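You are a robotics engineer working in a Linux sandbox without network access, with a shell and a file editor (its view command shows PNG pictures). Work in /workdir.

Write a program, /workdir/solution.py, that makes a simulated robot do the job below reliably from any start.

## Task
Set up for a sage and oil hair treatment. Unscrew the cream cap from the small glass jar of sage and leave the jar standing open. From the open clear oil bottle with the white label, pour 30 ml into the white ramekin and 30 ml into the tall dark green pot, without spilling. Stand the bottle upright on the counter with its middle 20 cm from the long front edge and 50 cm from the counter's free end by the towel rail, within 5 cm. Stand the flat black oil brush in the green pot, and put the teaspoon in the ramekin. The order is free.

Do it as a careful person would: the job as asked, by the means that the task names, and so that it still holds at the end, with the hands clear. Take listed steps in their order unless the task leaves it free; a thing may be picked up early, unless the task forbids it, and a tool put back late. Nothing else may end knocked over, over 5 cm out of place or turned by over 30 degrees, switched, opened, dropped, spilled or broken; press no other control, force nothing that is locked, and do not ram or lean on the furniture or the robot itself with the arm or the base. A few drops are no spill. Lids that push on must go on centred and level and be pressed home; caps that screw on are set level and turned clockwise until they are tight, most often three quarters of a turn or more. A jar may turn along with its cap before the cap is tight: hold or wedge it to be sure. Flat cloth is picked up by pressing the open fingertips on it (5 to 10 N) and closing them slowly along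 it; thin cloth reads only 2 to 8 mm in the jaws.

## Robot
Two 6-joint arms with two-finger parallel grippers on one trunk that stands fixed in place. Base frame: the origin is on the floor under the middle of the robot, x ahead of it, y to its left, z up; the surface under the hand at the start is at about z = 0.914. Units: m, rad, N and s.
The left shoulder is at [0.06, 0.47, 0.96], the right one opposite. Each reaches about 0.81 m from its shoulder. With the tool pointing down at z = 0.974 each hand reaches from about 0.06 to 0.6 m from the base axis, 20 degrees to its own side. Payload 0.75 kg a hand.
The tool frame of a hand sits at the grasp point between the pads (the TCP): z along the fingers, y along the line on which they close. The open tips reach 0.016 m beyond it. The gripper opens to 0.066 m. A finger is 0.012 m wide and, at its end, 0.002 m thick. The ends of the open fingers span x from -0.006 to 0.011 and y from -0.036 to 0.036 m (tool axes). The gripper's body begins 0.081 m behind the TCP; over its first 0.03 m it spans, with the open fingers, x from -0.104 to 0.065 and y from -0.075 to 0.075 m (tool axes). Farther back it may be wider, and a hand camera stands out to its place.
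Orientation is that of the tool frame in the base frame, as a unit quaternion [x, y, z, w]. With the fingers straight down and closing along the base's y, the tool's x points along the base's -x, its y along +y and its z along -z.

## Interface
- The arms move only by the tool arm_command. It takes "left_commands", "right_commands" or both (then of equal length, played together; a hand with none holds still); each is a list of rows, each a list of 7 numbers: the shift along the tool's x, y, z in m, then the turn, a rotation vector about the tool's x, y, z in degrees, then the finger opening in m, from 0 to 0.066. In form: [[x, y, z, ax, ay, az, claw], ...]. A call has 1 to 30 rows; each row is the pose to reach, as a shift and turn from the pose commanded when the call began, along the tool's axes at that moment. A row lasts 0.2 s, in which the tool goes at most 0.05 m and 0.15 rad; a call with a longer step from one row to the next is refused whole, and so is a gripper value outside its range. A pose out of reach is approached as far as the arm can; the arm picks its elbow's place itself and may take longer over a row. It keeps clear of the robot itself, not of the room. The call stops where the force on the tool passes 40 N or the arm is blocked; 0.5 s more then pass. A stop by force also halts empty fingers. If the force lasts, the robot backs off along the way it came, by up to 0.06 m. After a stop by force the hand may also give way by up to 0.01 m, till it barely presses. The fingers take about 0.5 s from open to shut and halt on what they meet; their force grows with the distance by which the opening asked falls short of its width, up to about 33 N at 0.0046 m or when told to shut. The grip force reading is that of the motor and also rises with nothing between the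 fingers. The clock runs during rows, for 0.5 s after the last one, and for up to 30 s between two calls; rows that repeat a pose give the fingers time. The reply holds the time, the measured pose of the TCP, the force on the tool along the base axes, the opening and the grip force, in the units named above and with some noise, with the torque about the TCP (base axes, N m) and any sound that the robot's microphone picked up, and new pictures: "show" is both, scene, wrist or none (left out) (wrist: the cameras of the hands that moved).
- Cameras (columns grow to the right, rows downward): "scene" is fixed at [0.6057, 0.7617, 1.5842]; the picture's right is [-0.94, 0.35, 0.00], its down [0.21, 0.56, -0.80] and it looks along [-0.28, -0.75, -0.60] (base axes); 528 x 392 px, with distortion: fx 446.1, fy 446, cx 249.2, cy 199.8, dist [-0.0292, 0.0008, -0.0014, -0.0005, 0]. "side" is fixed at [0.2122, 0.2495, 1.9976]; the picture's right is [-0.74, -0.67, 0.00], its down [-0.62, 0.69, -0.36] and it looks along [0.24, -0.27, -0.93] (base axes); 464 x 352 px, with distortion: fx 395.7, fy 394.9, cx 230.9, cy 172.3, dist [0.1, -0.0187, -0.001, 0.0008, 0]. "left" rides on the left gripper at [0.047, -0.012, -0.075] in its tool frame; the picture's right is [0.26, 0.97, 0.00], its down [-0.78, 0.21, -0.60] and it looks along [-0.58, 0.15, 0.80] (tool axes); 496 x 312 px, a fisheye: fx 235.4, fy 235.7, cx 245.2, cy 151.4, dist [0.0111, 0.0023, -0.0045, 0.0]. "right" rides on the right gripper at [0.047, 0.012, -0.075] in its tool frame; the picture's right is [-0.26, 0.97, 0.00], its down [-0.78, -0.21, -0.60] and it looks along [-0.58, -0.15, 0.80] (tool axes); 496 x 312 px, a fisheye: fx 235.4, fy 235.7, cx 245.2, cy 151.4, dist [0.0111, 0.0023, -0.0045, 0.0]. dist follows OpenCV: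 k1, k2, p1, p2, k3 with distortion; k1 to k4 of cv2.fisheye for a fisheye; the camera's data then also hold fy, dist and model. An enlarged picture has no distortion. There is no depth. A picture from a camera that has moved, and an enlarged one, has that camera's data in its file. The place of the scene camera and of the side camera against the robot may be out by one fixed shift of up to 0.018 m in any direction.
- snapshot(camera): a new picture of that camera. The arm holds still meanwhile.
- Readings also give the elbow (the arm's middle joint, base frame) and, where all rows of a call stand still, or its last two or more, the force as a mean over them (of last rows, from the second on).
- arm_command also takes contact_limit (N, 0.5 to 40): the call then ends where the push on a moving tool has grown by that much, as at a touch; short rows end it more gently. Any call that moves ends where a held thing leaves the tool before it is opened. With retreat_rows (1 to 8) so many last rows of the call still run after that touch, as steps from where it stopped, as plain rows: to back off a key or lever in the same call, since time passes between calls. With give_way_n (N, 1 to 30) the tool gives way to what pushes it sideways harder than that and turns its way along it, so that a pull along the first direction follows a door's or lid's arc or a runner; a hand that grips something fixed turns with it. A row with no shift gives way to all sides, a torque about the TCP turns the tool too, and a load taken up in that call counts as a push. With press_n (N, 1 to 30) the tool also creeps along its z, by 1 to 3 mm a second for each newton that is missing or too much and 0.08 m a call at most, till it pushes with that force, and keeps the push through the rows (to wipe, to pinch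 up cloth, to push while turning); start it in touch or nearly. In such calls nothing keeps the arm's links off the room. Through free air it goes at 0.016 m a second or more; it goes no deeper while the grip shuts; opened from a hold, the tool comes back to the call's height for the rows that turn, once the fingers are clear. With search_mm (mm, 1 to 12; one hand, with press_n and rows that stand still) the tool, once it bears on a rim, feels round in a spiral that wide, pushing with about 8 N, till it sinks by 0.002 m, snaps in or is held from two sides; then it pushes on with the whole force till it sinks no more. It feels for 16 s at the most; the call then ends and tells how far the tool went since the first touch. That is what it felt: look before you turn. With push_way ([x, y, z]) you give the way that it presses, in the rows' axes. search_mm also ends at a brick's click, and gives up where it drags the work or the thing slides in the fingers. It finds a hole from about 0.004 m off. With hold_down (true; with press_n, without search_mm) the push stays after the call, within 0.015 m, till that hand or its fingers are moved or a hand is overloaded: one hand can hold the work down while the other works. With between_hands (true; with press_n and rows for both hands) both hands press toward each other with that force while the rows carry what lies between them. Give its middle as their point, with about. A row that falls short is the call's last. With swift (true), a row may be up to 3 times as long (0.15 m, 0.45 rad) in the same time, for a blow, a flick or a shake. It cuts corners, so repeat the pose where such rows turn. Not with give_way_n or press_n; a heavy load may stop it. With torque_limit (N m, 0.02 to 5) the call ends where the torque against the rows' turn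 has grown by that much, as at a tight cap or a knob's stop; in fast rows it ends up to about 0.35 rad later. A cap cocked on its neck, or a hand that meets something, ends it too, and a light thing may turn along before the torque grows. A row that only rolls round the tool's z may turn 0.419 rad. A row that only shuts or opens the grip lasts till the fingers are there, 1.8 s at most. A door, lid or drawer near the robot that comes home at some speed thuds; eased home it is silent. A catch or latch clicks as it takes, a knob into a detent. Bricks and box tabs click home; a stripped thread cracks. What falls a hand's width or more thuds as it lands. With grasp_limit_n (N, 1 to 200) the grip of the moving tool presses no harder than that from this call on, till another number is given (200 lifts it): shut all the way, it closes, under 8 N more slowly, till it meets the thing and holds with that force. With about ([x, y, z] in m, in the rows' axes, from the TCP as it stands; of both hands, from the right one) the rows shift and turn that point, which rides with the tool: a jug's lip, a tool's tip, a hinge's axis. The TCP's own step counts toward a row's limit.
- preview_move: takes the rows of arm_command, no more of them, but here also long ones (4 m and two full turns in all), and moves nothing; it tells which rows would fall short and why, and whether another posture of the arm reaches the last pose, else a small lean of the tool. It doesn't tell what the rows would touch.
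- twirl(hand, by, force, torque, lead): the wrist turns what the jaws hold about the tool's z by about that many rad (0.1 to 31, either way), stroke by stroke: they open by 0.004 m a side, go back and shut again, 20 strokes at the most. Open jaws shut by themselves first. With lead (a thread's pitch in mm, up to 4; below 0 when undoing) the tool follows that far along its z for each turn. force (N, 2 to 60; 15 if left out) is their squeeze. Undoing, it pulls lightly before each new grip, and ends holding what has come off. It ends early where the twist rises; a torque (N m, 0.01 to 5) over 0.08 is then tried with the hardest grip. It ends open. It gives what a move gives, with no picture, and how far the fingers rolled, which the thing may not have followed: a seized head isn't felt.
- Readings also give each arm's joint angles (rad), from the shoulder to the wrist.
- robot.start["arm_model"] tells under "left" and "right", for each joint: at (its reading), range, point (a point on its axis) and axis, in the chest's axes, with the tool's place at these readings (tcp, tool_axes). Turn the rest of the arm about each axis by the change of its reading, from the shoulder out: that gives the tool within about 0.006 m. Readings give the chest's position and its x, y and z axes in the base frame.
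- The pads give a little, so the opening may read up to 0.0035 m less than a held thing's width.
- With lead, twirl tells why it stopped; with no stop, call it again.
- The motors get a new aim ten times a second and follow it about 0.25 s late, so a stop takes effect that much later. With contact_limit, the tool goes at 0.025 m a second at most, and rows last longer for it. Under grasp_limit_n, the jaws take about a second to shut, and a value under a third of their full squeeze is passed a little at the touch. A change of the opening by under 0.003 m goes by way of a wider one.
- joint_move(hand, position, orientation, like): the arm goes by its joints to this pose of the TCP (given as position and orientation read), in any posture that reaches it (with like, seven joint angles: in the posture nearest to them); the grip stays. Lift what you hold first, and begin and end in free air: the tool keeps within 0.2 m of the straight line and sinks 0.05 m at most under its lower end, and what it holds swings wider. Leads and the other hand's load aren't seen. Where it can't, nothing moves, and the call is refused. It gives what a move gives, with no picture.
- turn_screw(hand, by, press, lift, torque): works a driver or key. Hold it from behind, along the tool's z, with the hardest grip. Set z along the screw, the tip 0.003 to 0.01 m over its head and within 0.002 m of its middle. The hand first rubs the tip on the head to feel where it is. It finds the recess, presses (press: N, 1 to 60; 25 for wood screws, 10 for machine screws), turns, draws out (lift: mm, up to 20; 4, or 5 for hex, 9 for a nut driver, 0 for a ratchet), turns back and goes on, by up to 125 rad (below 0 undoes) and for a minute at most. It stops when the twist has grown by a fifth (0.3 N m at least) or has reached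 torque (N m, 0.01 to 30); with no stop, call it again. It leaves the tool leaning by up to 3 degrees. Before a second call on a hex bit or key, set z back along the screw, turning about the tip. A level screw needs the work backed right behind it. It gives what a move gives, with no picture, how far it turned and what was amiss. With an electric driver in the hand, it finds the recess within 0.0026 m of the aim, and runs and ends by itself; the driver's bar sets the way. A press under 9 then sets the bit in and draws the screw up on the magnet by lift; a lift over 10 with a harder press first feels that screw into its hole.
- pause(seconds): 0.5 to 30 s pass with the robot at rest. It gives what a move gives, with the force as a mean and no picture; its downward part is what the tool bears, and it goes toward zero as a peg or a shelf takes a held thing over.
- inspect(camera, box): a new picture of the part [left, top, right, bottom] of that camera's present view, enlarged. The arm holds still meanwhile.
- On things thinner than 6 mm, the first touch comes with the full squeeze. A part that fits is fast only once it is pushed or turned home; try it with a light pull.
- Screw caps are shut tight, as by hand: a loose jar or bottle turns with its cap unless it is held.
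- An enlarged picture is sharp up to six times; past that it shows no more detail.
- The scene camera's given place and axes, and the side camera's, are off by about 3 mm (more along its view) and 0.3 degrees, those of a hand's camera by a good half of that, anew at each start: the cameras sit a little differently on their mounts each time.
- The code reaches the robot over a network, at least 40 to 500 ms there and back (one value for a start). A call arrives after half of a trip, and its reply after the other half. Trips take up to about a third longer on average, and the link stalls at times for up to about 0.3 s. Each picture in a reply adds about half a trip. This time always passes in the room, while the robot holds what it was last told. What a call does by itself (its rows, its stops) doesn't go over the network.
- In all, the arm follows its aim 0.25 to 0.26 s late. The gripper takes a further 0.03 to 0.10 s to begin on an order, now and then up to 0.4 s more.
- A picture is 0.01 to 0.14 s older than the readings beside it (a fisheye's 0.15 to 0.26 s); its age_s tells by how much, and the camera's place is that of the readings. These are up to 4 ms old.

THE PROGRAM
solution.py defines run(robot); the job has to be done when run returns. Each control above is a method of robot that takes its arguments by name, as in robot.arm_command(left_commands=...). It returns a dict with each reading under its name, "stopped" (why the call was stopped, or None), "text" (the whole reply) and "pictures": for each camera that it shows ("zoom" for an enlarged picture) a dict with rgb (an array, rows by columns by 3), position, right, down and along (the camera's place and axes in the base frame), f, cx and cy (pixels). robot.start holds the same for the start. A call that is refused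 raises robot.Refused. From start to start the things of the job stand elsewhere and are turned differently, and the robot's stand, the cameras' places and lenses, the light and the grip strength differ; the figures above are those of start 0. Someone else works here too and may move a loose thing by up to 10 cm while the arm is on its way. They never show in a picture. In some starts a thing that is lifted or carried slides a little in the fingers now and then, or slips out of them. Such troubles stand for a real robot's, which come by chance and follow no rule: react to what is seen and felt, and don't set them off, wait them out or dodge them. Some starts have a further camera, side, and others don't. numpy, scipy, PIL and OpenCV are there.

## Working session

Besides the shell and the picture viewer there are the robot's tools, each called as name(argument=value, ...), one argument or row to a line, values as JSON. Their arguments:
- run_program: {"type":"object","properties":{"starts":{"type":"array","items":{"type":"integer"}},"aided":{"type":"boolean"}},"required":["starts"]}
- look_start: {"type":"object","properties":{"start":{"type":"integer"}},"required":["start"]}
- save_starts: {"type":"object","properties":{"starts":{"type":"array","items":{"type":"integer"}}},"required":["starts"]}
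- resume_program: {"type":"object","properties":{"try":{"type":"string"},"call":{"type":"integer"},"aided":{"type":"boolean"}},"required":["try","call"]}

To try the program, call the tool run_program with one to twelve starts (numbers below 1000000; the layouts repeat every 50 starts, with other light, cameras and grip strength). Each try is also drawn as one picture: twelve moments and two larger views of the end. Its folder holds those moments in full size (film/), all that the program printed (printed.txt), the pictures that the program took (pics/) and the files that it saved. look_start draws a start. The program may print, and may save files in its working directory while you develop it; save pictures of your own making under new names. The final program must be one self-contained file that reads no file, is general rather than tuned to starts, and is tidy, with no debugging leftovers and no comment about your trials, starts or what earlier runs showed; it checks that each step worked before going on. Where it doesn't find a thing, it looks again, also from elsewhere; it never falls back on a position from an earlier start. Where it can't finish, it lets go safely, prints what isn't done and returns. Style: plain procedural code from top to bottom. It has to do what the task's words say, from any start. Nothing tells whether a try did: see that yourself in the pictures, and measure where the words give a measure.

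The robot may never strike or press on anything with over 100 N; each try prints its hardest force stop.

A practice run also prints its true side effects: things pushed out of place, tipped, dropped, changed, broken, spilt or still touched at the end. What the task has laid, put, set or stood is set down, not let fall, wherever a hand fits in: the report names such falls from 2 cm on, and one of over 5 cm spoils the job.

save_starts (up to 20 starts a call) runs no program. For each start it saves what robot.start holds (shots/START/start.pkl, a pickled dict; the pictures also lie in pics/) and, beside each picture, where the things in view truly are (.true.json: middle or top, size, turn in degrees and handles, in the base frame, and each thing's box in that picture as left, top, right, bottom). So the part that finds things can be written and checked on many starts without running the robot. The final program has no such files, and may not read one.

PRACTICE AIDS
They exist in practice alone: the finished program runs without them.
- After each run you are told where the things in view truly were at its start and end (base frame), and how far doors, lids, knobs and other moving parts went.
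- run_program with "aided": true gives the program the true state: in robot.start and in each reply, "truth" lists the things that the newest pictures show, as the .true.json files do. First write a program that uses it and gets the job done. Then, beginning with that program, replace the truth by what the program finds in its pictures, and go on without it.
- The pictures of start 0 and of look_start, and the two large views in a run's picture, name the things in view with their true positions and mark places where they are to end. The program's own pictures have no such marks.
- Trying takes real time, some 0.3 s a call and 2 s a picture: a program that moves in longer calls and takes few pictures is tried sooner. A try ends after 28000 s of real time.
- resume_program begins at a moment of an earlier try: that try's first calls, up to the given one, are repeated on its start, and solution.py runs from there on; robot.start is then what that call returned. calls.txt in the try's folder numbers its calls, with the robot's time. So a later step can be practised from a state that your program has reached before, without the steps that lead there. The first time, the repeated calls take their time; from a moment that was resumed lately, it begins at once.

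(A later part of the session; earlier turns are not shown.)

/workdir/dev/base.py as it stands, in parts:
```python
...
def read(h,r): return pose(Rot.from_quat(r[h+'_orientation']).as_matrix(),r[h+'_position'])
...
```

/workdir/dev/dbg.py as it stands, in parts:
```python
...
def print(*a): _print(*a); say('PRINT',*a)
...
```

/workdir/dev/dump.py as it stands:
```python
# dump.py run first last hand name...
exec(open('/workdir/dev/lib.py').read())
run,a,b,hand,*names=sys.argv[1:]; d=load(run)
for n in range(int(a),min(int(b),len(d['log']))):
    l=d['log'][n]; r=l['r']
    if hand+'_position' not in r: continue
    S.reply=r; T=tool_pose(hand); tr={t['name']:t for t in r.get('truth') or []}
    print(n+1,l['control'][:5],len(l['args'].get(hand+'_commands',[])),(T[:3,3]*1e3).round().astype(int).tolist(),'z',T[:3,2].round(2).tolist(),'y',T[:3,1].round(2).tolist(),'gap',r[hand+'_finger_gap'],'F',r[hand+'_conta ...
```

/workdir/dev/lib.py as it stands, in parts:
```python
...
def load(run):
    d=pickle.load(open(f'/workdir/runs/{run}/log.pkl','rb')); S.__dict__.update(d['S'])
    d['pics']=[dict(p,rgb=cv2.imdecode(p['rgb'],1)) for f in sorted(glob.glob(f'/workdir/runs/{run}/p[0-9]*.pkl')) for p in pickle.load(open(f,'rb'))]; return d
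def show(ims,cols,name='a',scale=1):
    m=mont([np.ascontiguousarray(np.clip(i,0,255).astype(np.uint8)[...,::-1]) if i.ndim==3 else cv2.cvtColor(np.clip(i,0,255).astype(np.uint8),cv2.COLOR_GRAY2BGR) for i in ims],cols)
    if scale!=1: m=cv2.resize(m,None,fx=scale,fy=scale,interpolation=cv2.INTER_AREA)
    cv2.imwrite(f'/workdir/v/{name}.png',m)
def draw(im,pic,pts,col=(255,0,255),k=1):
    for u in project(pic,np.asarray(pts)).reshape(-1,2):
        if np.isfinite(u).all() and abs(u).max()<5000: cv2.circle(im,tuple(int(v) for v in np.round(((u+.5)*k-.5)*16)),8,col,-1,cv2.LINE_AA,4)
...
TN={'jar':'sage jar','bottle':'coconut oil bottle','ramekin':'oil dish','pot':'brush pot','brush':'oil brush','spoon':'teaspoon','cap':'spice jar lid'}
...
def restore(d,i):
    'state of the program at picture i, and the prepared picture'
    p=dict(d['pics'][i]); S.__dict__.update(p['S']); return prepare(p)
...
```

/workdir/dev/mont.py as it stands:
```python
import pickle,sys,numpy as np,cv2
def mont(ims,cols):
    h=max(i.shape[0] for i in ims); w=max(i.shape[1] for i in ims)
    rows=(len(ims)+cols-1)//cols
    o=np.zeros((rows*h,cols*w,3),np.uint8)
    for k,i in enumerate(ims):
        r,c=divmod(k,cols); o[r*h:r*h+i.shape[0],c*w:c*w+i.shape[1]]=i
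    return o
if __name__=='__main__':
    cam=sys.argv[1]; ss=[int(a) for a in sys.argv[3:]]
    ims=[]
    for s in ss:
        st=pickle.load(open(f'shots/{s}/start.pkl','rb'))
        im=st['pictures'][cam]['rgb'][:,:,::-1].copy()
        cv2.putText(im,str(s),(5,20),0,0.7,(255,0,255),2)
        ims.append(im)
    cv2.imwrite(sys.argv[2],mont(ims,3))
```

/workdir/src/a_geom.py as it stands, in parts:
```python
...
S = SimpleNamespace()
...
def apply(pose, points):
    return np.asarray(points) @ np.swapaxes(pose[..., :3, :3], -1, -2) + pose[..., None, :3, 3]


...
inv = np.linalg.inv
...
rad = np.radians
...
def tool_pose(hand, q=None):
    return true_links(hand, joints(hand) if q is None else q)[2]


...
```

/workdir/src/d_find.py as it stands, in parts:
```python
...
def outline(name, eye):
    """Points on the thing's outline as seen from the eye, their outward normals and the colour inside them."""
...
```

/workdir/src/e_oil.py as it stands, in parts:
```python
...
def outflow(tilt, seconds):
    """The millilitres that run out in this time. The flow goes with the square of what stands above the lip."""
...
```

View /workdir/runs/015_start27/film.png

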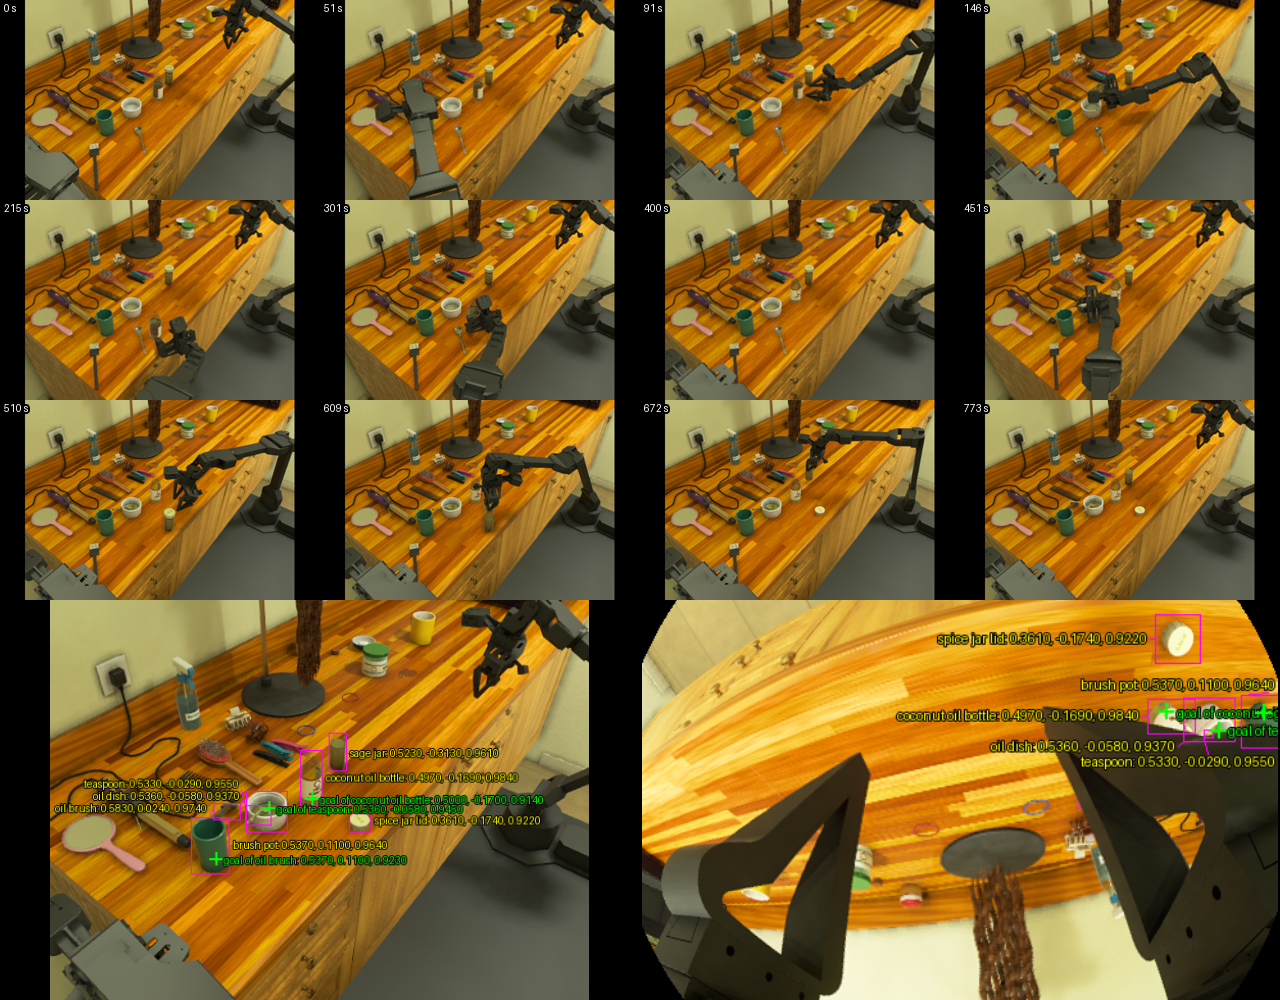

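```bash
cd /workdir && python3 dev/dump.py 015_start27 404 425 left brush pot; grep -E '^\[(40[89]|41[0-9]|42[0-7]) ' runs/015_start27/trace.txt | grep 'fit' | cut -c1-160; cat > dev/pics.py <<'E'
# pics.py run cols i...
exec(open('/workdir/dev/lib.py').read())
d=load(sys.argv[1]); ims=[]
for i in map(int,sys.argv[3:]):
    p=restore(d,i); im=p['rgb'].copy()
    nxt=d['pics'][min(i+1,len(d['pics'])-1)]['S']['held']
    for h,(n,g) in S.held.items():
        for gg,col in((g,(255,0,255)),(nxt[h][1],(0,255,255))) if h in nxt else ((g,(255,0,255)),):
            pose=tool_pose(h)@gg; eye=apply(inv(pose),[p['pose'][:3,3]])[0]
            draw(im,p,apply(pose,(label_edges if n=='bottle' else outline)(n,eye)[0]),col)
    ims.append(cv2.resize(im,(496,int(496*im.shape[0]/im.shape[1]))))
show(ims,int(sys.argv[2]))
E
python3 dev/pics.py 015_start27 3 111 114 115 116 117 123
```

```text
405 arm_c 2 [421, 281, 932] z [0.0, -0.0, -1.0] y [0.64, 0.77, 0.0] gap 0.0109 F [0.6, -1.6, 16.5] ([447, 255, 918], -39.0, 0) ([537, 110, 964], -177.0, 0)
406 arm_c 8 [422, 283, 952] z [-0.01, 0.01, -1.0] y [0.64, 0.77, -0.0] gap 0.0109 F [0.5, -0.2, -9.9] ([448, 257, 938], -40.0, 1) ([537, 110, 964], -177.0, 0)
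407 arm_c 1 [424, 281, 962] z [0.02, -0.0, -1.0] y [0.64, 0.77, 0.01] gap 0.0109 F [0.9, 0.3, -10.0] ([450, 255, 949], -40.0, 1) ([537, 110, 964], -177.0, 0)
411 arm_c 30 [516, 163, 1169] z [0.32, -0.76, -0.57] y [-0.89, -0.02, -0.46] gap 0.0108 F [1.1, -0.1, 6.8] ([533, 170, 1133], 54.0, 62) ([537, 110, 964], -177.0, 0)
412 arm_c 9 [541, 110, 1176] z [0.27, -0.94, -0.19] y [-0.96, -0.27, -0.02] gap 0.0108 F [1.0, 0.9, 4.6] ([544, 98, 1136], 75.0, 87) ([537, 110, 964], -177.0, 0)
413 arm_c 1 [541, 108, 1170] z [0.25, -0.95, -0.19] y [-0.97, -0.26, -0.0] gap 0.0108 F [-4.5, 1.6, 3.1] ([543, 96, 1130], 92.0, 87) ([537, 110, 964], -177.0, 0)
416 arm_c 3 [544, 104, 1175] z [0.25, -0.97, -0.07] y [-0.97, -0.25, -0.02] gap 0.0108 F [1.0, -1.2, 6.0] ([548, 87, 1136], -55.0, 94) ([537, 110, 964], -177.0, 0)
417 arm_c 1 [547, 105, 1172] z [0.26, -0.96, -0.06] y [-0.97, -0.26, -0.01] gap 0.0108 F [2.2, -1.5, 7.2] ([551, 88, 1133], -60.0, 94) ([537, 110, 964], -177.0, 0)
418 arm_c 13 [550, 110, 1087] z [0.28, -0.96, -0.05] y [-0.96, -0.28, -0.02] gap 0.0108 F [2.0, -0.6, 9.3] ([558, 78, 1054], -71.0, 115) ([537, 110, 964], -177.0, 0)
419 arm_c 1 [547, 105, 1079] z [0.26, -0.96, -0.07] y [-0.97, -0.26, -0.01] gap 0.0108 F [-16.2, 7.8, 1.3] ([554, 74, 1044], -72.0, 114) ([537, 110, 964], -177.0, 0)
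420 arm_c 4 [545, 104, 1065] z [0.25, -0.96, -0.08] y [-0.97, -0.25, -0.01] gap 0.0108 F [3.7, 0.6, 6.5] ([552, 73, 1030], -73.0, 114) ([537, 110, 964], -177.0, 0)
421 arm_c 2 [545, 104, 1065] z [0.25, -0.96, -0.07] y [-0.97, -0.25, -0.01] gap 0.0339 F [1.7, -0.7, 1.0] ([583, 24, 974], -53.0, 145) ([537, 110, 964], -177.0, 0)
422 arm_c 10 [527, 167, 1062] z [0.24, -0.97, -0.08] y [-0.97, -0.25, 0.0] gap 0.0339 F [17.6, -6.5, -4.4] ([583, 24, 974], -53.0, 145) ([537, 110, 964], -177.0, 0)
423 arm_c 24 [255, 468, 1176] z [0.25, -0.03, -0.97] y [-0.02, 1.0, -0.03] gap 0.0661 F [9.0, 2.0, 9.6] ([583, 24, 974], -53.0, 145) ([537, 110, 964], -177.0, 0)
425 arm_c 13 [430, 201, 1163] z [0.41, -0.29, -0.87] y [0.6, 0.8, 0.01] gap 0.0661 F [-12.0, 10.0, -10.2] ([583, 24, 974], -53.0, 145) ([537, 110, 964], -177.0, 0)
[408 p111 t720]    fit brush [111] 0.781 0.298 d[0.0, 0.0, 0.0] r[0.0, 0.0, 0.0]
[414 p114 t733]    fit brush [114] 0.742 0.298 d[4.1, 1.4, 6.3] r[0.0, -7.2, 0.5]
[415 p115 t733]    fit pot [115, 114] 0.452 0.798 d[4.1, -2.9, 0.0] r[0.0, 0.0, 0.0]
[415 p115 t733]    fit pot [115, 114] 0.155 1 d[10.4, -13.9, 0.0] r[0.0, 0.0, 0.0]
[415 p115 t733]    fit pot [115, 114] 0.148 0.91 d[5.3, 4.5, 0.0] r[0.0, 0.0, 0.0]
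[415 p115 t733]    fit pot [115, 114] 0.238 0.843 d[8.8, 2.5, 0.0] r[0.0, 0.0, 0.0]
[424 p116 t753]    fit pot [116] 0.4 0.955 d[0.0, 0.0, 0.0] r[0.0, 0.0, 0.0]
[424 p116 t753]    fit pot [116] 0.4 0.944 d[3.9, -1.1, 0.0] r[0.0, 0.0, 0.0]
[427 p117 t762]    fit brush [116, 117] 0.243 0.827 d[1.5, 1.4, 0.0] r[0.0, 0.0, 1.1]
[427 p117 t762]    fit brush [116, 117] 0.267 0.894 d[-1.6, -2.6, 0.0] r[0.0, 0.0, 4.8]
[427 p117 t762]    fit brush [116, 117] 0.119 1 d[-0.1, -3.7, 0.0] r[0.0, 0.0, -0.8]
```

View /workdir/v/a.png

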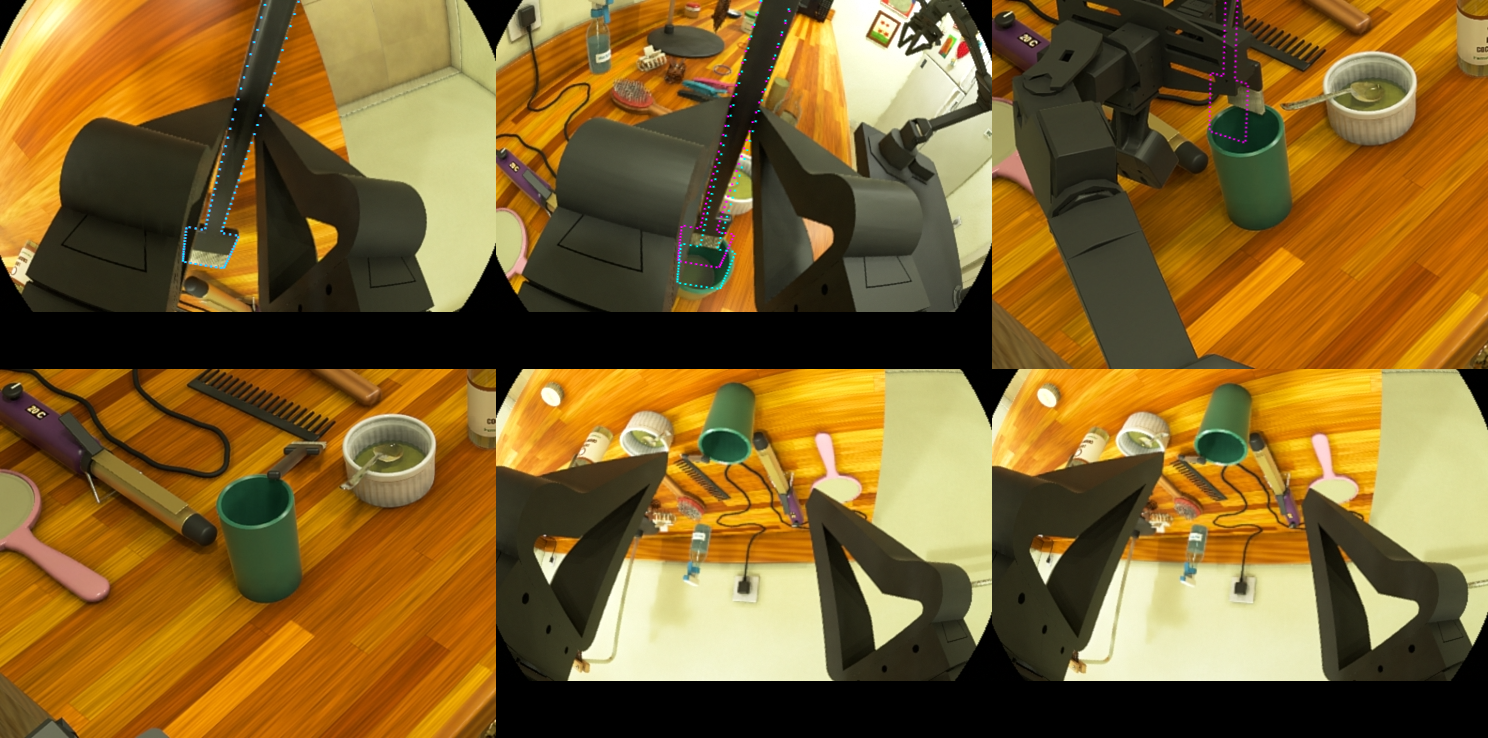

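```bash
cd /workdir && t(){ grep -vE '  reg |   fit | glide| roll' runs/$1/trace.txt | grep -B$3 -A$4 -m1 "$2" | cut -c1-200; echo; }; t 015_start33 'has been moved' 4 6; t 015_start39 'slipped' 6 12; t 015_start24 'does not show' 8 3;  t 015_start28 'does not show' 8 3; t 015_start27 'no longer' 5 4; grep -h MOVED runs/015*/trace.txt; for r in runs/015*; do echo $r $(grep POURED $r/trace.txt | awk '{print $5,$7,$9}' | tr '\n' '|') $(tail -1 $r/trace.txt | sed 's/np.float64//g' | cut -c1-90); done
```

```text
[380 p114 t655] look_at brush left d[2.2, -2.0, 0.0] r[0.0, 0.0, 0.1] true[-5, 0, 0] yaw-1 tilt0/0
[380 p114 t655] reach left [[-34, 37, 47, 7, 86, 131], [-33, 40, 50, 7, 81, 131]]
[386 p116 t662] check_place brush d[56.0, 38.5, 0.0] r[0.0, 0.0, -0.4] true[-3, -1, 0] yaw0 tilt0/0
[386 p116 t662] look_at brush left d[56.0, 38.5, 0.0] r[0.0, 0.0, -0.4] true[-3, -1, 0] yaw0 tilt0/0
[386 p116 t662] PRINT While trying to stand the brush in the pot: the brush has been moved.
[387 p116 t665] fingers left 0.0588 0.0592 z 0.0334 F [-12.2   9.1  -1.5]
[394 p120 t689] look_at brush left d[3.4, -0.3, 0.0] r[0.0, 0.0, -0.3] true[-7, -1, 0] yaw-0 tilt0/0
[394 p120 t689] reach left [[-40, 40, 42, 8, 89, 127], [-39, 42, 46, 8, 83, 127]]
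[403 p121 t700] look_at brush left d[-0.3, -1.3, 0.0] r[0.0, 0.0, -0.2] true[-7, 0, 0] yaw-1 tilt0/0
[412 p121 t711] fingers left 0 0.0108 z 0.0202 F [-8.   6.2  0.9]
[414 p122 t713] in_hand left brush d[-3.4, -0.9, 3.6] r[-0.1, -1.1, -0.2] gap 0.0108 true[-3, 1, 3] yaw-1 tilt0/0

[207 p77 t347] look_at spoon right d[2.5, 1.7, 0.0] r[0.0, 0.0, -0.3] true[-3, -2, 0] yaw0 tilt0/0
[207 p77 t347] reach right [[56, 49, 28, -23, 95, -112], [53, 51, 31, -23, 89, -113]]
[211 p78 t352] look_at spoon right d[1.3, -0.1, 0.0] r[0.0, 0.0, 0.3] true[-5, -2, 0] yaw1 tilt0/0
[223 p78 t364] fingers right 0 0.0077 z 0.0173 F [2.3 4.3 2.9]
[227 p79 t368] in_hand right spoon d[-1.0, 1.0, 1.0] r[-0.0, -0.8, -0.1] gap 0.0077 true[-2, -2, 3] yaw-1 tilt2/1
[230 p81 t370] REPLY arm_command stopped in row 3 (right hand): the held thing left the tool; the commanded pose is now the measured one
[230 p81 t370] PRINT While trying to put the teaspoon in the ramekin: the spoon slipped out of the fingers.
[231 p81 t372] fingers right 0.025 0.0248 z 0.0574 F [3.5 4.8 2.4]
[235 p83 t380] SEARCH spoon true[-2, 0, 0] yaw2 tilt0/18
[240 p86 t392] look_at spoon right d[-0.1, 1.8, 0.0] r[0.0, 0.0, -2.9] true[-3, -2, 0] yaw-1 tilt0/18
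[240 p86 t392] reach right [[61, 47, 38, -36, 89, -102], [57, 50, 38, -36, 84, -104]]
[245 p88 t396] check_place spoon d[-1.6, 0.7, 0.0] r[0.0, 0.0, 0.6] true[-1, -3, 0] yaw-1 tilt0/18
[245 p88 t396] look_at spoon right d[-1.6, 0.7, 0.0] r[0.0, 0.0, 0.6] true[-1, -3, 0] yaw-1 tilt0/18
[257 p88 t409] fingers right 0 0.0068 z 0.0162 F [ 9.6 20.  12.4]
[260 p89 t412] in_hand right spoon d[-2.1, -1.1, -6.5] r[-0.4, 8.2, -0.7] gap 0.0068 true[1, -2, -8] yaw-3 tilt9/19
[265 p92 t428] in_hand right spoon d[0.6, 0.8, 0.9] r[0.5, -1.6, 0.8] gap 0.0067 true[0, -4, -7] yaw-3 tilt2/22
[267 p94 t428] reach right [[53, 36, 60, -28, 96, -68], [53, 37, 64, -27, 91, -66]]
[281 p94 t444] fingers right 0.03 0.0303 z 0.0184 F [0.2 1.1 0.9]
[285 p97 t447] look_over MOVED spoon d[0.5, 17.6, 0.3] r[0.5, -0.5, 15.9] true[-2, -1, 0] yaw4 tilt0/13

[115 p46 t195] TIP right 8.91 85.40 85.38 2.1
[116 p47 t195] in_hand right bottle d[-0.0, 0.0, 0.0] r[0.0, 0.0, 0.0] gap 0.0434 true[-1, 3, 3] yaw-2 tilt1/1
[116 p47 t195] LEVEL 0.0633 0.0549 0.0697 window 69
[116 p47 t195] POURED ramekin want 8.9 got 9.0 sum 24.6 left 95.2 e -0.22 miss 2.0
[118 p49 t195] check_place ramekin d[-0.1, -0.0, 0.0] r[0.0, 0.0, 0.0] true[0, 2, 0] yaw26 tilt0/0
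[122 p49 t206] TIP right 5.4 85.97 86.30 0.8
[123 p50 t206] in_hand right bottle d[-0.0, 0.0, 0.0] r[0.0, 0.0, 0.0] gap 0.0434 true[0, 3, 4] yaw-2 tilt1/1
[123 p50 t206] LEVEL None 0.0529 0.0645 window 69
[123 p50 t206] PRINT While trying to pour 30 ml into the ramekin: the oil's level does not show.
[128 p53 t214] in_hand right bottle d[-0.0, 0.0, 0.0] r[0.0, 0.0, 0.0] gap 0.0434 true[2, 0, 3] yaw-3 tilt0/1
[130 p55 t214] reach right [[74, 25, 95, 102, -70, -65], [74, 28, 97, 100, -69, -60]]
[139 p55 t225] fingers right 0.066 0.066 z 0.0404 F [0.8 3.5 4.5]

[67 p34 t125] TIP right 18.6 84.61 84.50 2.3
[68 p35 t125] in_hand right bottle d[0.9, 0.5, 0.1] r[0.2, -0.3, -0.0] gap 0.0425 true[4, -5, 4] yaw5 tilt0/1
[68 p35 t125] LEVEL 0.065 0.0582 0.0755 window 47.8
[68 p35 t125] POURED ramekin want 18.6 got 22.2 sum 22.2 left 97.9 e 0.20 miss 1.0
[69 p36 t125] check_place ramekin d[0.0, 0.0, 0.0] r[0.0, 0.0, 0.0] true[4, -5, 0] yaw13 tilt0/0
[73 p36 t136] TIP right 4.81 85.04 85.34 0.9
[74 p37 t136] in_hand right bottle d[2.8, 3.0, -1.1] r[0.2, 0.0, -0.1] gap 0.0417 true[4, -5, 5] yaw5 tilt1/1
[74 p37 t136] LEVEL None 0.0549 0.0662 window 47.7
[74 p37 t136] PRINT While trying to pour 30 ml into the ramekin: the oil's level does not show.
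[80 p41 t140] in_hand right bottle d[0.7, 0.1, 0.4] r[0.3, -0.2, -0.2] gap 0.0417 true[5, -5, 5] yaw4 tilt0/1
[83 p44 t140] reach right [[59, 39, 69, -63, 87, 107], [59, 42, 70, -63, 86, 111]]
[93 p44 t151] fingers right 0.066 0.0653 z 0.0446 F [1.1 2.6 5.6]

[154 p55 t300] reach left [[-69, 28, 88, 86, 43, -104], [-69, 30, 90, 91, 43, -110]]
[162 p55 t312] fingers left 0.066 0.0657 z 0.053 F [ 0.2 -0.5  0.4]
[168 p57 t327] look_at bottle right d[2.3, 1.5, 0.0] r[0.0, 0.0, 3.1] true[4, 2, 0] yaw-1 tilt0/0
[168 p57 t327] reach right [[29, 25, 95, 76, 67, -112], [37, 28, 88, 78, 61, -107]]
[174 p59 t333] check_place bottle d[-1.8, -0.6, 0.0] r[0.0, 0.0, 0.0] true[2, 1, 0] yaw-1 tilt0/0
[174 p59 t333] PRINT While trying to stand the bottle at its place: the bottle is no longer where it was.
[175 p59 t336] fingers right 0.066 0.0662 z 0.0617 F [0.  0.4 5.3]
[179 p61 t344] SEARCH bottle true[4, -1, 0] yaw-4 tilt0/0
[183 p63 t352] look_at bottle right d[-0.8, 5.2, 0.0] r[0.0, 0.0, 1.2] true[3, 4, 0] yaw-3 tilt0/0
[183 p63 t352] reach right [[28, 31, 84, 71, 76, -110], [36, 33, 80, 73, 70, -106]]

[56 p30 t102] look_over MOVED ramekin d[-10.1, 79.4, 0.0] r[0.0, 0.0, 0.0] true[4, -5, 0] yaw13 tilt0/0
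[322 p125 t448] look_over MOVED bottle d[-25.0, -18.4, 0.0] r[0.0, 0.0, 0.0] true[-14, 21, 0] yaw0 tilt0/0
[377 p137 t535] look_over MOVED bottle d[55.5, -20.3, 0.0] r[0.0, 0.0, 0.0] true[-35, -34, 0] yaw0 tilt0/0
[285 p97 t447] look_over MOVED spoon d[0.5, 17.6, 0.3] r[0.5, -0.5, 15.9] true[-2, -1, 0] yaw4 tilt0/13
runs/015_start24 ramekin 18.6 15.6|ramekin 8.9 9.0|ramekin 2.4 4.4|pot 18.6 20.1|pot 6.1 7.1|pot 2.8 1.5| real 1592 cpu 71 poured {'ramekin': (32.011087729417724), 'pot': (28.680527443721218)}
runs/015_start25 ramekin 18.6 17.4|ramekin 7.8 15.5|pot 18.6 16.7|pot 8.2 6.7|pot 4.1 3.7|pot 2.8 2.8| real 1504 cpu 50 poured {'ramekin': (32.90771160112125), 'pot': (29.947411442004032)}
runs/015_start27 ramekin 18.6 20.9|ramekin 5.6 6.4|ramekin 2.6 2.7|pot 18.6 15.2|pot 9.2 6.7|pot 5.0 4.9|pot 3.1 6.3| real 1715 cpu 62 poured {'ramekin': (30.10304414666774), 'pot': (33.23046732230335)}
runs/015_start28 ramekin 18.6 22.2|pot 18.6 18.6|pot 7.1 5.6|pot 5.8 4.7| real 1566 cpu 72 poured {'ramekin': (28.826025748660996), 'pot': (28.83827304679047)}
runs/015_start33 ramekin 18.6 18.1|ramekin 7.4 8.1|ramekin 3.8 5.0|pot 18.6 26.3|pot 3.7 3.9| real 1598 cpu 63 poured {'ramekin': (31.231357601004035), 'pot': (30.210885772192967)}
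runs/015_start39 ramekin 18.6 23.4|ramekin 4.1 2.3|ramekin 4.3 7.8|pot 18.6 19.6|pot 6.5 3.1|pot 4.5 5.0|pot 2.3 1.8| real 1635 cpu 70 poured {'ramekin': (33.54714130811328), 'pot': (29.505631370071875)}
```

```bash
cd /workdir && cat /tmp/lv4.py; grep -E 'LEVEL|POURED|TIP' runs/015_start25/trace.txt | head -8| cut -c1-140;  grep -E 'LEVEL|POURED|TIP|in_hand .* bottle' runs/015_start39/trace.txt | head -24| cut -c1-160
```

```text
exec(open('/workdir/dev/lib.py').read())
ims=[]
for run in sys.argv[1:]:
    d=load(run); row=[]
    for p in d['pics']:
        i=p['i']
        if p['camera'] in HANDS and p['why'][0]=='look_in_hand' and p['why'][2] in('pour_some','pour') and i+1<len(d['pics']):
            p=restore(d,i); h=p['camera']; nxt=d['pics'][i+1]['S']
            if h not in nxt['held']: continue
            pose=tool_pose(h)@nxt['held'][h][1]; oil=nxt['oil'] or 120
            eye=toward_camera(p,pose)[0]; A=np.arctan2(eye[1],eye[0])+rad(np.arange(-65,65,1.)); lev=BOTTLE_FLOOR+oil/ML_PER_METRE
            Z=lev+np.arange(.014,-.014,-.0002)
            im=sample(p,p['rgb'].astype(np.float32),apply(pose,on_wall(A[None],Z[:,None],OIL_RADIUS)))[0]; im=np.ascontiguousarray((im*170/np.percentile(im,80)).clip(0,255).astype(np.uint8))
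            im[70,:12]=im[70,-12:]=(0,255,255); cv2.putText(im,f"{oil:.1f} w{np.degrees(window_angle(nxt['held'][h][1])):.0f}",(2,12),0,.4,(0,0,255)); row.append(im)
    ims+=(row+[np.zeros_like(row[0])]*10)[:10]
show(ims,10)
[66 p31 t123] LEVEL 0.0782 0.0632 0.0938 window 78
[72 p33 t136] TIP right 18.6 84.70 84.81 1.7
[73 p34 t136] LEVEL 0.0675 0.0579 0.0748 window 78
[73 p34 t136] POURED ramekin want 18.6 got 17.4 sum 17.4 left 102.1 e -0.08 miss 2.4
[79 p36 t154] TIP right 7.82 85.35 84.86 5.7
[80 p37 t154] LEVEL 0.058 0.0536 0.0687 window 78.8
[80 p37 t154] POURED ramekin want 7.8 got 15.5 sum 32.9 left 86.6 e 0.50 miss 4.8
[90 p43 t165] LEVEL 0.0581 0.0543 0.0617 window 80
[48 p23 t99] in_hand right bottle d[-3.5, 0.1, 3.6] r[-0.0, 0.8, 1.8] gap 0.0433 true[-2, -2, 3] yaw-3 tilt1/0
[54 p27 t109] in_hand right bottle d[0.0, -0.0, 0.0] r[-0.0, -0.0, 0.0] gap 0.0433 true[1, -4, 6] yaw-3 tilt0/1
[86 p34 t152] in_hand left bottle d[-2.4, -0.5, 4.5] r[0.1, 0.6, 0.5] gap 0.0436 true[0, 2, 4] yaw-4 tilt1/0
[91 p37 t160] in_hand left bottle d[0.7, 0.1, -0.7] r[0.1, 0.0, 0.2] gap 0.0437 true[0, 2, 5] yaw-3 tilt0/0
[94 p39 t164] in_hand left bottle d[0.6, 0.1, 0.6] r[0.0, -0.2, -0.0] gap 0.0437 true[0, 2, 6] yaw-3 tilt1/1
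[94 p39 t164] LEVEL 0.0782 0.0632 0.0938 window 71.5
[99 p40 t178] TIP left 18.6 84.70 84.21 4.1
[100 p41 t178] in_hand left bottle d[-0.7, -0.1, 0.0] r[0.1, 0.1, 0.0] gap 0.0437 true[-1, 2, 6] yaw-4 tilt1/1
[100 p41 t178] LEVEL 0.0638 0.0574 0.0755 window 71.5
[100 p41 t178] POURED ramekin want 18.6 got 23.4 sum 23.4 left 96.1 e 0.26 miss 5.0
[105 p42 t190] TIP left 4.06 85.08 85.68 0.5
[106 p43 t190] in_hand left bottle d[0.0, 0.0, 0.0] r[-0.0, -0.0, 0.0] gap 0.0437 true[0, 2, 6] yaw-4 tilt1/1
[106 p43 t190] LEVEL 0.0624 0.0542 0.065 window 71.5
[106 p43 t190] POURED ramekin want 4.1 got 2.3 sum 25.7 left 93.8 e -0.10 miss 4.7
[111 p44 t202] TIP left 4.26 85.80 85.98 1.2
[112 p45 t202] in_hand left bottle d[-0.3, 0.5, -0.3] r[0.1, 0.5, -0.2] gap 0.0437 true[0, 2, 5] yaw-3 tilt0/0
[112 p45 t202] LEVEL 0.0576 0.0526 0.0636 window 71.7
[112 p45 t202] POURED ramekin want 4.3 got 7.8 sum 33.5 left 85.9 e 0.28 miss 5.6
[117 p48 t207] in_hand left bottle d[-0.1, 0.6, 0.6] r[-0.1, -0.1, 0.1] gap 0.0437 true[-2, 2, 3] yaw-4 tilt0/1
[121 p50 t212] in_hand left bottle d[0.7, -0.7, -0.1] r[-0.0, -0.3, 0.1] gap 0.0437 true[-1, 3, 3] yaw-3 tilt0/1
[121 p50 t212] LEVEL 0.06 0.054 0.0613 window 71.5
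[126 p51 t224] TIP left 18.6 88.65 89.01 1.2
[127 p52 t224] in_hand left bottle d[-0.1, 0.1, -0.5] r[0.0, 0.0, -0.2] gap 0.0437 true[-1, 3, 4] yaw-3 tilt1/1
[127 p52 t224] LEVEL 0.048 0.0404 0.0563 window 71.7
```

```bash
cd /workdir && cp /tmp/lv4.py dev/lv4.py; python3 dev/lv4.py 015_start24 015_start25 015_start27 015_start28 015_start33 015_start39
```

```text
(no output)
```

View /workdir/v/a.png

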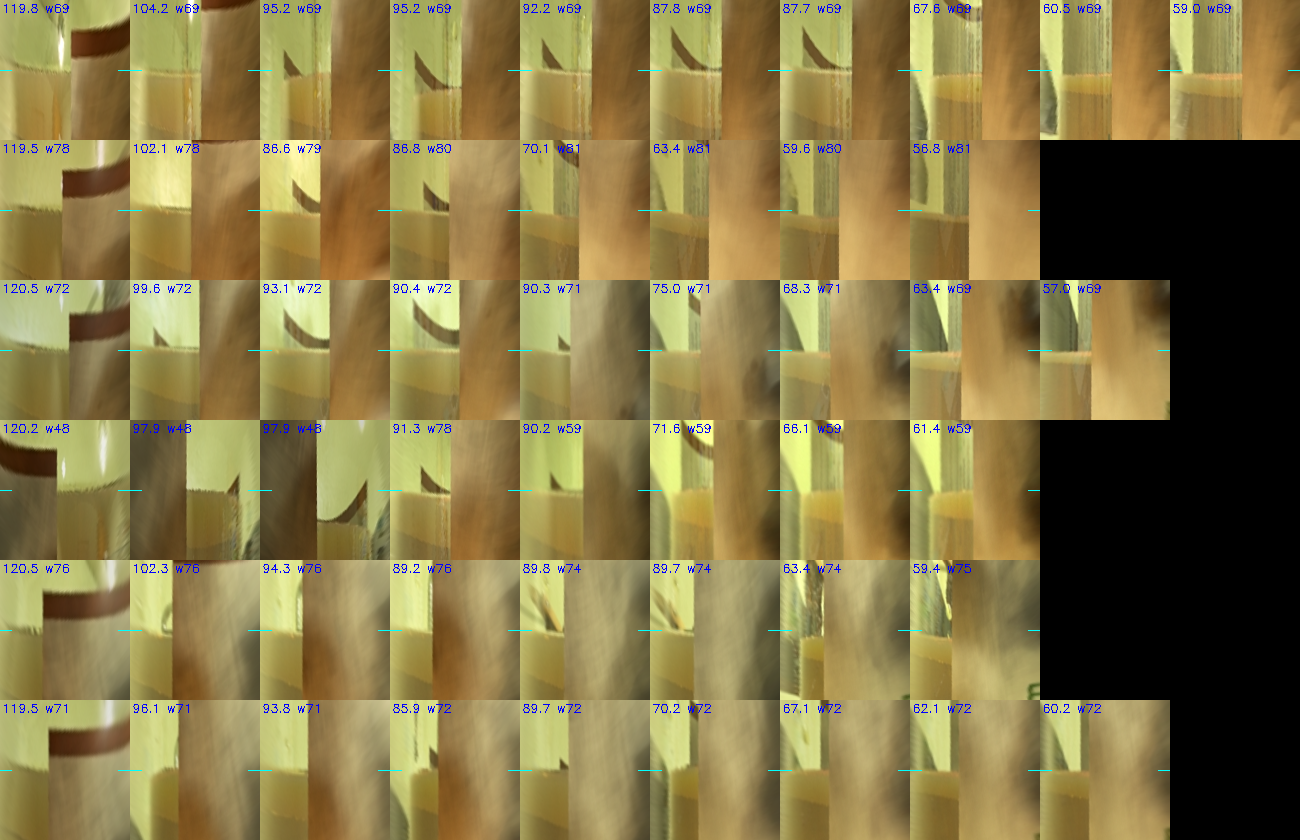

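```bash
cd /workdir && cat > dev/tips.py <<'E'
exec(open('/workdir/dev/lib.py').read())
for run in sys.argv[1:]:
    d=load(run); L=d['log']
    for n,l in enumerate(L):
        if l['control']=='pause' and L[n-1]['control']=='arm_command':
            pic=next(p for p in d['pics'] if p['n']>n); S.__dict__.update(pic['S'])
            if not S.held: continue
            h=next(iter(S.held)); g=S.held[h][1]; o=[]
            for k in (n-2,n-1,n):
                S.reply=L[k]['r']; o.append(np.degrees(np.arccos((tool_pose(h)@g)[2,2])))
            if o[1]<60: continue
            tr=[t for t in L[n]['r'].get('truth') or [] if t['name']==TN['bottle']]
            nx=d['pics'][pic['i']+1]['S']
            got=S.oil-nx['oil']; e=rad(np.linspace(-3,3,601)); am=outflow(rad(o[2])+e,l['args']['seconds'])
            print(run[4:],n,np.round(o,2),'sec',round(l['args']['seconds'],1),'true',tr[0].get('tilt') if tr else '','got %.1f'%got,'implied e %.2f'%np.degrees(e[np.abs(am-got).argmin()]),'dt %.2f'%(L[pic['n']-1]['r'].get('clock',0)-L[pic['n']-2]['r']['clock']),'age',pic.get('age_s'),len(L[n-1]['args'][h+'_commands']),'lag %.2f'%(L[n]['r']['clock']-L[n-1]['r']['clock']-l['args']['seconds']))
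E
python3 dev/tips.py 015_start25 015_start39 015_start27 015_start33 015_start24 015_start28
```

```text
start25 70 [75.82 84.81 84.71] sec 1.7 true 85 got 17.4 implied e -0.10 dt -136.10 age 0.198 7 lag 0.80
start25 77 [75.99 84.86 85.06] sec 5.7 true 86 got 15.5 implied e 0.94 dt -153.50 age 0.2 7 lag 0.80
start25 94 [79.87 88.86 88.94] sec 2.0 true 89 got 16.7 implied e 0.10 dt -179.50 age 0.194 7 lag 0.80
start25 101 [79.75 89.89 89.96] sec 1.0 true 90 got 6.7 implied e -0.02 dt -192.60 age 0.207 7 lag 0.70
start25 108 [79.9  90.04 90.29] sec 1.0 true 90 got 3.7 implied e -0.10 dt -205.60 age 0.214 8 lag 0.80
start25 115 [80.8  90.15 90.17] sec 1.7 true 90 got 2.8 implied e 0.13 dt -219.40 age 0.188 7 lag 0.70
start39 97 [75.81 84.21 84.31] sec 4.1 true 84 got 23.4 implied e 0.64 dt -178.30 age 0.218 7 lag 0.70
start39 103 [75.26 85.68 85.68] sec 0.5 true 86 got 2.3 implied e -0.46 dt -189.80 age 0.244 8 lag 0.70
start39 109 [76.56 85.98 85.78] sec 1.2 true 86 got 7.8 implied e 0.90 dt -201.70 age 0.236 7 lag 0.70
start39 124 [79.29 89.01 89.11] sec 1.2 true 89 got 19.6 implied e 0.35 dt -223.80 age 0.221 7 lag 0.70
start39 130 [79.89 89.59 89.54] sec 0.9 true 90 got 3.1 implied e -0.52 dt -235.60 age 0.24 7 lag 0.60
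start39 136 [80.   90.07 90.35] sec 0.8 true 90 got 5.0 implied e -0.30 dt -247.40 age 0.232 8 lag 0.70
start39 142 [80.19 90.16 90.16] sec 0.6 true 90 got 1.8 implied e -0.28 dt -259.20 age 0.221 8 lag 0.70
start27 65 [75.28 84.82 84.92] sec 1.4 true 85 got 20.9 implied e 0.28 dt -141.30 age 0.21 8 lag 0.80
start27 71 [76.01 85.09 85.09] sec 1.9 true 85 got 6.4 implied e 0.29 dt -154.60 age 0.212 7 lag 0.80
start27 77 [76.01 85.39 85.42] sec 1.0 true 86 got 2.7 implied e 0.20 dt -166.80 age 0.196 7 lag 0.80
start27 129 [79.58 88.63 88.73] sec 2.0 true 88 got 15.2 implied e -0.45 dt -250.40 age 0.231 7 lag 0.80
start27 135 [80.59 89.24 89.28] sec 2.7 true 89 got 6.7 implied e -0.51 dt -264.50 age 0.213 7 lag 0.80
start27 141 [80.12 90.07 90.12] sec 1.0 true 90 got 4.9 implied e -0.36 dt -277.60 age 0.232 8 lag 0.70
start27 147 [80.67 90.12 90.12] sec 1.8 true 91 got 6.3 implied e 0.48 dt -291.40 age 0.211 8 lag 0.80
start33 93 [75.3  85.02 85.02] sec 1.0 true 85 got 18.1 implied e -0.07 dt -186.30 age 0.206 7 lag 0.80
start33 99 [75.58 85.28 85.4 ] sec 1.6 true 85 got 8.1 implied e -0.01 dt -199.70 age 0.192 8 lag 0.80
start33 105 [76.61 85.24 85.23] sec 4.1 true 85 got 5.0 implied e 0.29 dt -215.60 age 0.2 7 lag 0.80
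start33 127 [79.57 89.1  89.15] sec 1.2 true 91 got 26.3 implied e 1.51 dt -248.80 age 0.212 7 lag 0.80
start33 133 [80.31 89.58 89.51] sec 1.2 true 91 got 3.9 implied e 0.67 dt -261.90 age 0.196 7 lag 0.80
start24 106 [75.84 84.85 84.93] sec 1.5 true 84 got 15.6 implied e -0.58 dt -181.60 age 0.184 7 lag 0.70
start24 113 [75.95 85.38 85.38] sec 2.1 true 85 got 9.0 implied e -0.22 dt -194.70 age 0.202 7 lag 0.70
start24 120 [76.28 86.3  86.3 ] sec 0.8 true 86 got 0.0 implied e -3.00 dt -206.30 age 0.2 8 lag 0.80
start24 171 [76.07 86.14 86.24] sec 0.5 true 86 got 4.4 implied e 0.16 dt -281.90 age 0.193 8 lag 0.70
start24 187 [80.48 89.11 89.11] sec 2.3 true 89 got 20.1 implied e 0.27 dt -303.10 age 0.194 7 lag 0.60
start24 194 [80.57 89.83 89.83] sec 1.8 true 90 got 7.1 implied e 0.30 dt -316.10 age 0.189 7 lag 0.60
start24 201 [80.56 90.04 90.05] sec 1.4 true 90 got 1.5 implied e -0.24 dt -329.00 age 0.185 8 lag 0.80
start28 65 [75.46 84.5  84.56] sec 2.3 true 85 got 22.2 implied e 0.53 dt -125.40 age 0.206 7 lag 0.60
start28 71 [75.67 85.34 85.34] sec 0.9 true 86 got 0.0 implied e -3.00 dt -136.50 age 0.208 7 lag 0.60
start28 177 [78.59 88.49 88.43] sec 2.6 true 88 got 18.6 implied e 0.24 dt -261.10 age 0.208 8 lag 0.60
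start28 183 [79.61 89.77 89.72] sec 0.6 true 89 got 5.6 implied e -0.11 dt -272.20 age 0.207 8 lag 0.60
start28 189 [80.82 89.95 89.85] sec 2.3 true 90 got 4.7 implied e -0.13 dt -284.80 age 0.214 7 lag 0.60
```

```bash
cd /workdir && grep -E '^\[(31[6-9]|32[0-2]|37[2-7]) ' runs/015_start28/trace.txt | grep -v ' reg ' | cut -c1-150; grep -E 'bottle' runs/015_start28/trace.txt | grep -v ' fit ' | tail -8 | cut -c1-170; cat > /tmp/v28.py <<'E'
exec(open('/workdir/dev/lib.py').read())
d=load('015_start28'); ims=[]
for i in (124,125,136,137):
    p=restore(d,i); im=p['rgb'].copy(); print(p['camera'],p['why'])
    for pose,col in((S.place['bottle'],(255,0,255)),(d['pics'][i+2]['S']['place']['bottle'],(0,255,255))):
        draw(im,p,apply(pose,outline('bottle',apply(inv(pose),[p['pose'][:3,3]])[0])[0]),col)
    ims.append(cv2.resize(im,(496,int(496*im.shape[0]/im.shape[1]))))
show(ims,2)
E
python3 /tmp/v28.py
```

```text
[319 p122 t448] in_hand right jar d[0.0, 0.0, 0.0] r[0.0, -0.0, 0.0] gap 0.0439 true[4, -8, 2] yaw-177 tilt1/1
[321 p124 t448]    fit bottle [124] 0.611 0.622 d[-8.5, 5.3, 0.0] r[0.0, 0.0, 0.0]
[321 p124 t448]    fit bottle [124] 0.365 1 d[0.5, 0.9, 0.0] r[0.0, 0.0, 0.0]
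[321 p124 t448]    fit bottle [124] 0.283 0.867 d[5.3, -5.3, 0.0] r[0.0, 0.0, 0.0]
[322 p125 t448] look_over MOVED bottle d[-25.0, -18.4, 0.0] r[0.0, 0.0, 0.0] true[-14, 21, 0] yaw0 tilt0/0
[322 p125 t448] reach right [[58, 15, 75, 7, 80, -2], [58, 15, 81, 7, 75, -2]]
[375 p135 t535]    fit bottle [135] 0.563 1 d[1.3, 3.8, 0.0] r[0.0, 0.0, 0.0]
[375 p135 t535]    fit bottle [135] 0.208 1 d[4.4, 3.6, 0.0] r[0.0, 0.0, 0.0]
[375 p135 t535]    fit bottle [135] 0.45 0.644 d[-3.8, -6.6, 0.0] r[0.0, 0.0, 0.0]
[377 p137 t535]    fit open jar [137] 0.638 1 d[3.7, 0.3, 0.0] r[0.0, 0.0, 0.0]
[377 p137 t535]    fit open jar [137] 0.468 1 d[2.7, -4.0, 0.0] r[0.0, 0.0, 0.0]
[377 p137 t535] look_over MOVED bottle d[55.5, -20.3, 0.0] r[0.0, 0.0, 0.0] true[-35, -34, 0] yaw0 tilt0/0
[479 p166 t668] check_place bottle d[0.0, -0.0, 0.0] r[0.0, 0.0, 0.0] true[-35, -34, 0] yaw0 tilt0/0
[485 p170 t676] check_place bottle d[-5.2, 7.3, 0.0] r[0.0, 0.0, 0.0] true[-27, -29, 0] yaw0 tilt0/0
[485 p170 t676] look_at bottle right d[-24.3, 44.4, 0.0] r[0.0, 0.0, -2.8] true[10, -10, 0] yaw-3 tilt0/0
[487 p171 t679] look_at bottle right d[-11.7, -2.2, 0.0] r[0.0, 0.0, 4.6] true[8, 2, 0] yaw2 tilt0/0
[491 p172 t683] look_at bottle right d[1.2, -2.6, 0.0] r[0.0, 0.0, -0.7] true[5, 1, 0] yaw1 tilt0/0
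[497 p173 t692] in_hand right bottle d[1.2, -0.5, 1.9] r[0.2, 0.2, -0.5] gap 0.043 true[5, -1, 3] yaw1 tilt0/0
[500 p175 t694] in_hand right bottle d[0.0, -0.0, -0.0] r[-0.0, -0.0, -0.0] gap 0.043 true[5, -1, 3] yaw1 tilt0/0
[519 p177 t716] check_place bottle d[-0.0, 0.0, 0.0] r[0.0, 0.0, -0.0] true[7, 1, 0] yaw0 tilt0/0
scene ['<genexpr>', 'close_ups', 'look_over', 'g', 'look', 'reach', 'g', 'lower', 'take_cap_off', 'open_jar', 'logged', 'attempt', 'attempt']
scene ['<genexpr>', 'close_ups', 'look_over', 'g', 'look', 'reach', 'g', 'lower', 'take_cap_off', 'open_jar', 'logged', 'attempt', 'attempt']
scene ['<genexpr>', 'close_ups', 'look_over', 'g', 'reach', 'g', 'lower', 'set_aside', 'take_cap_off', 'open_jar', 'logged', 'attempt', 'attempt']
scene ['<genexpr>', 'close_ups', 'look_over', 'g', 'reach', 'g', 'lower', 'set_aside', 'take_cap_off', 'open_jar', 'logged', 'attempt', 'attempt']
```

View /workdir/v/a.png

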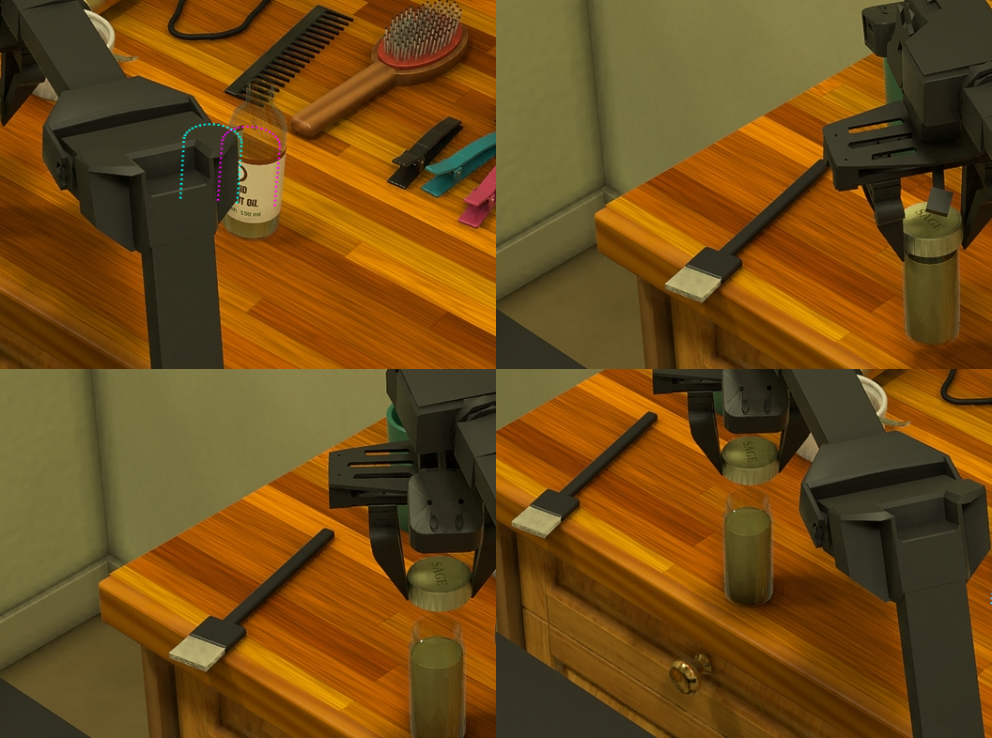

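```bash
cd /workdir && cat > /tmp/mask.py <<'E'
exec(open('/workdir/dev/lib.py').read())
ims=[]
for run in ('015_start28','015_start24','015_start27','015_start39'):
    d=load(run); c=[p['i'] for p in d['pics'] if p['camera'] in('scene','side') and p['why'][1]!='close_ups' and p['S']['held']]
    for i in np.array(c)[np.linspace(0,len(c)-1,3).astype(int)]:
        p=restore(d,i); im=(p['rgb']**.8*3.2).clip(0,255).astype(np.uint8)
        cv2.drawContours(im,cv2.findContours((p['free']<.5).astype(np.uint8),cv2.RETR_LIST,cv2.CHAIN_APPROX_NONE)[0],-1,(255,0,255),1)
        ims.append(cv2.resize(im,(496,368)))
show(ims,3)
E
python3 /tmp/mask.py
```

```text
(no output)
```

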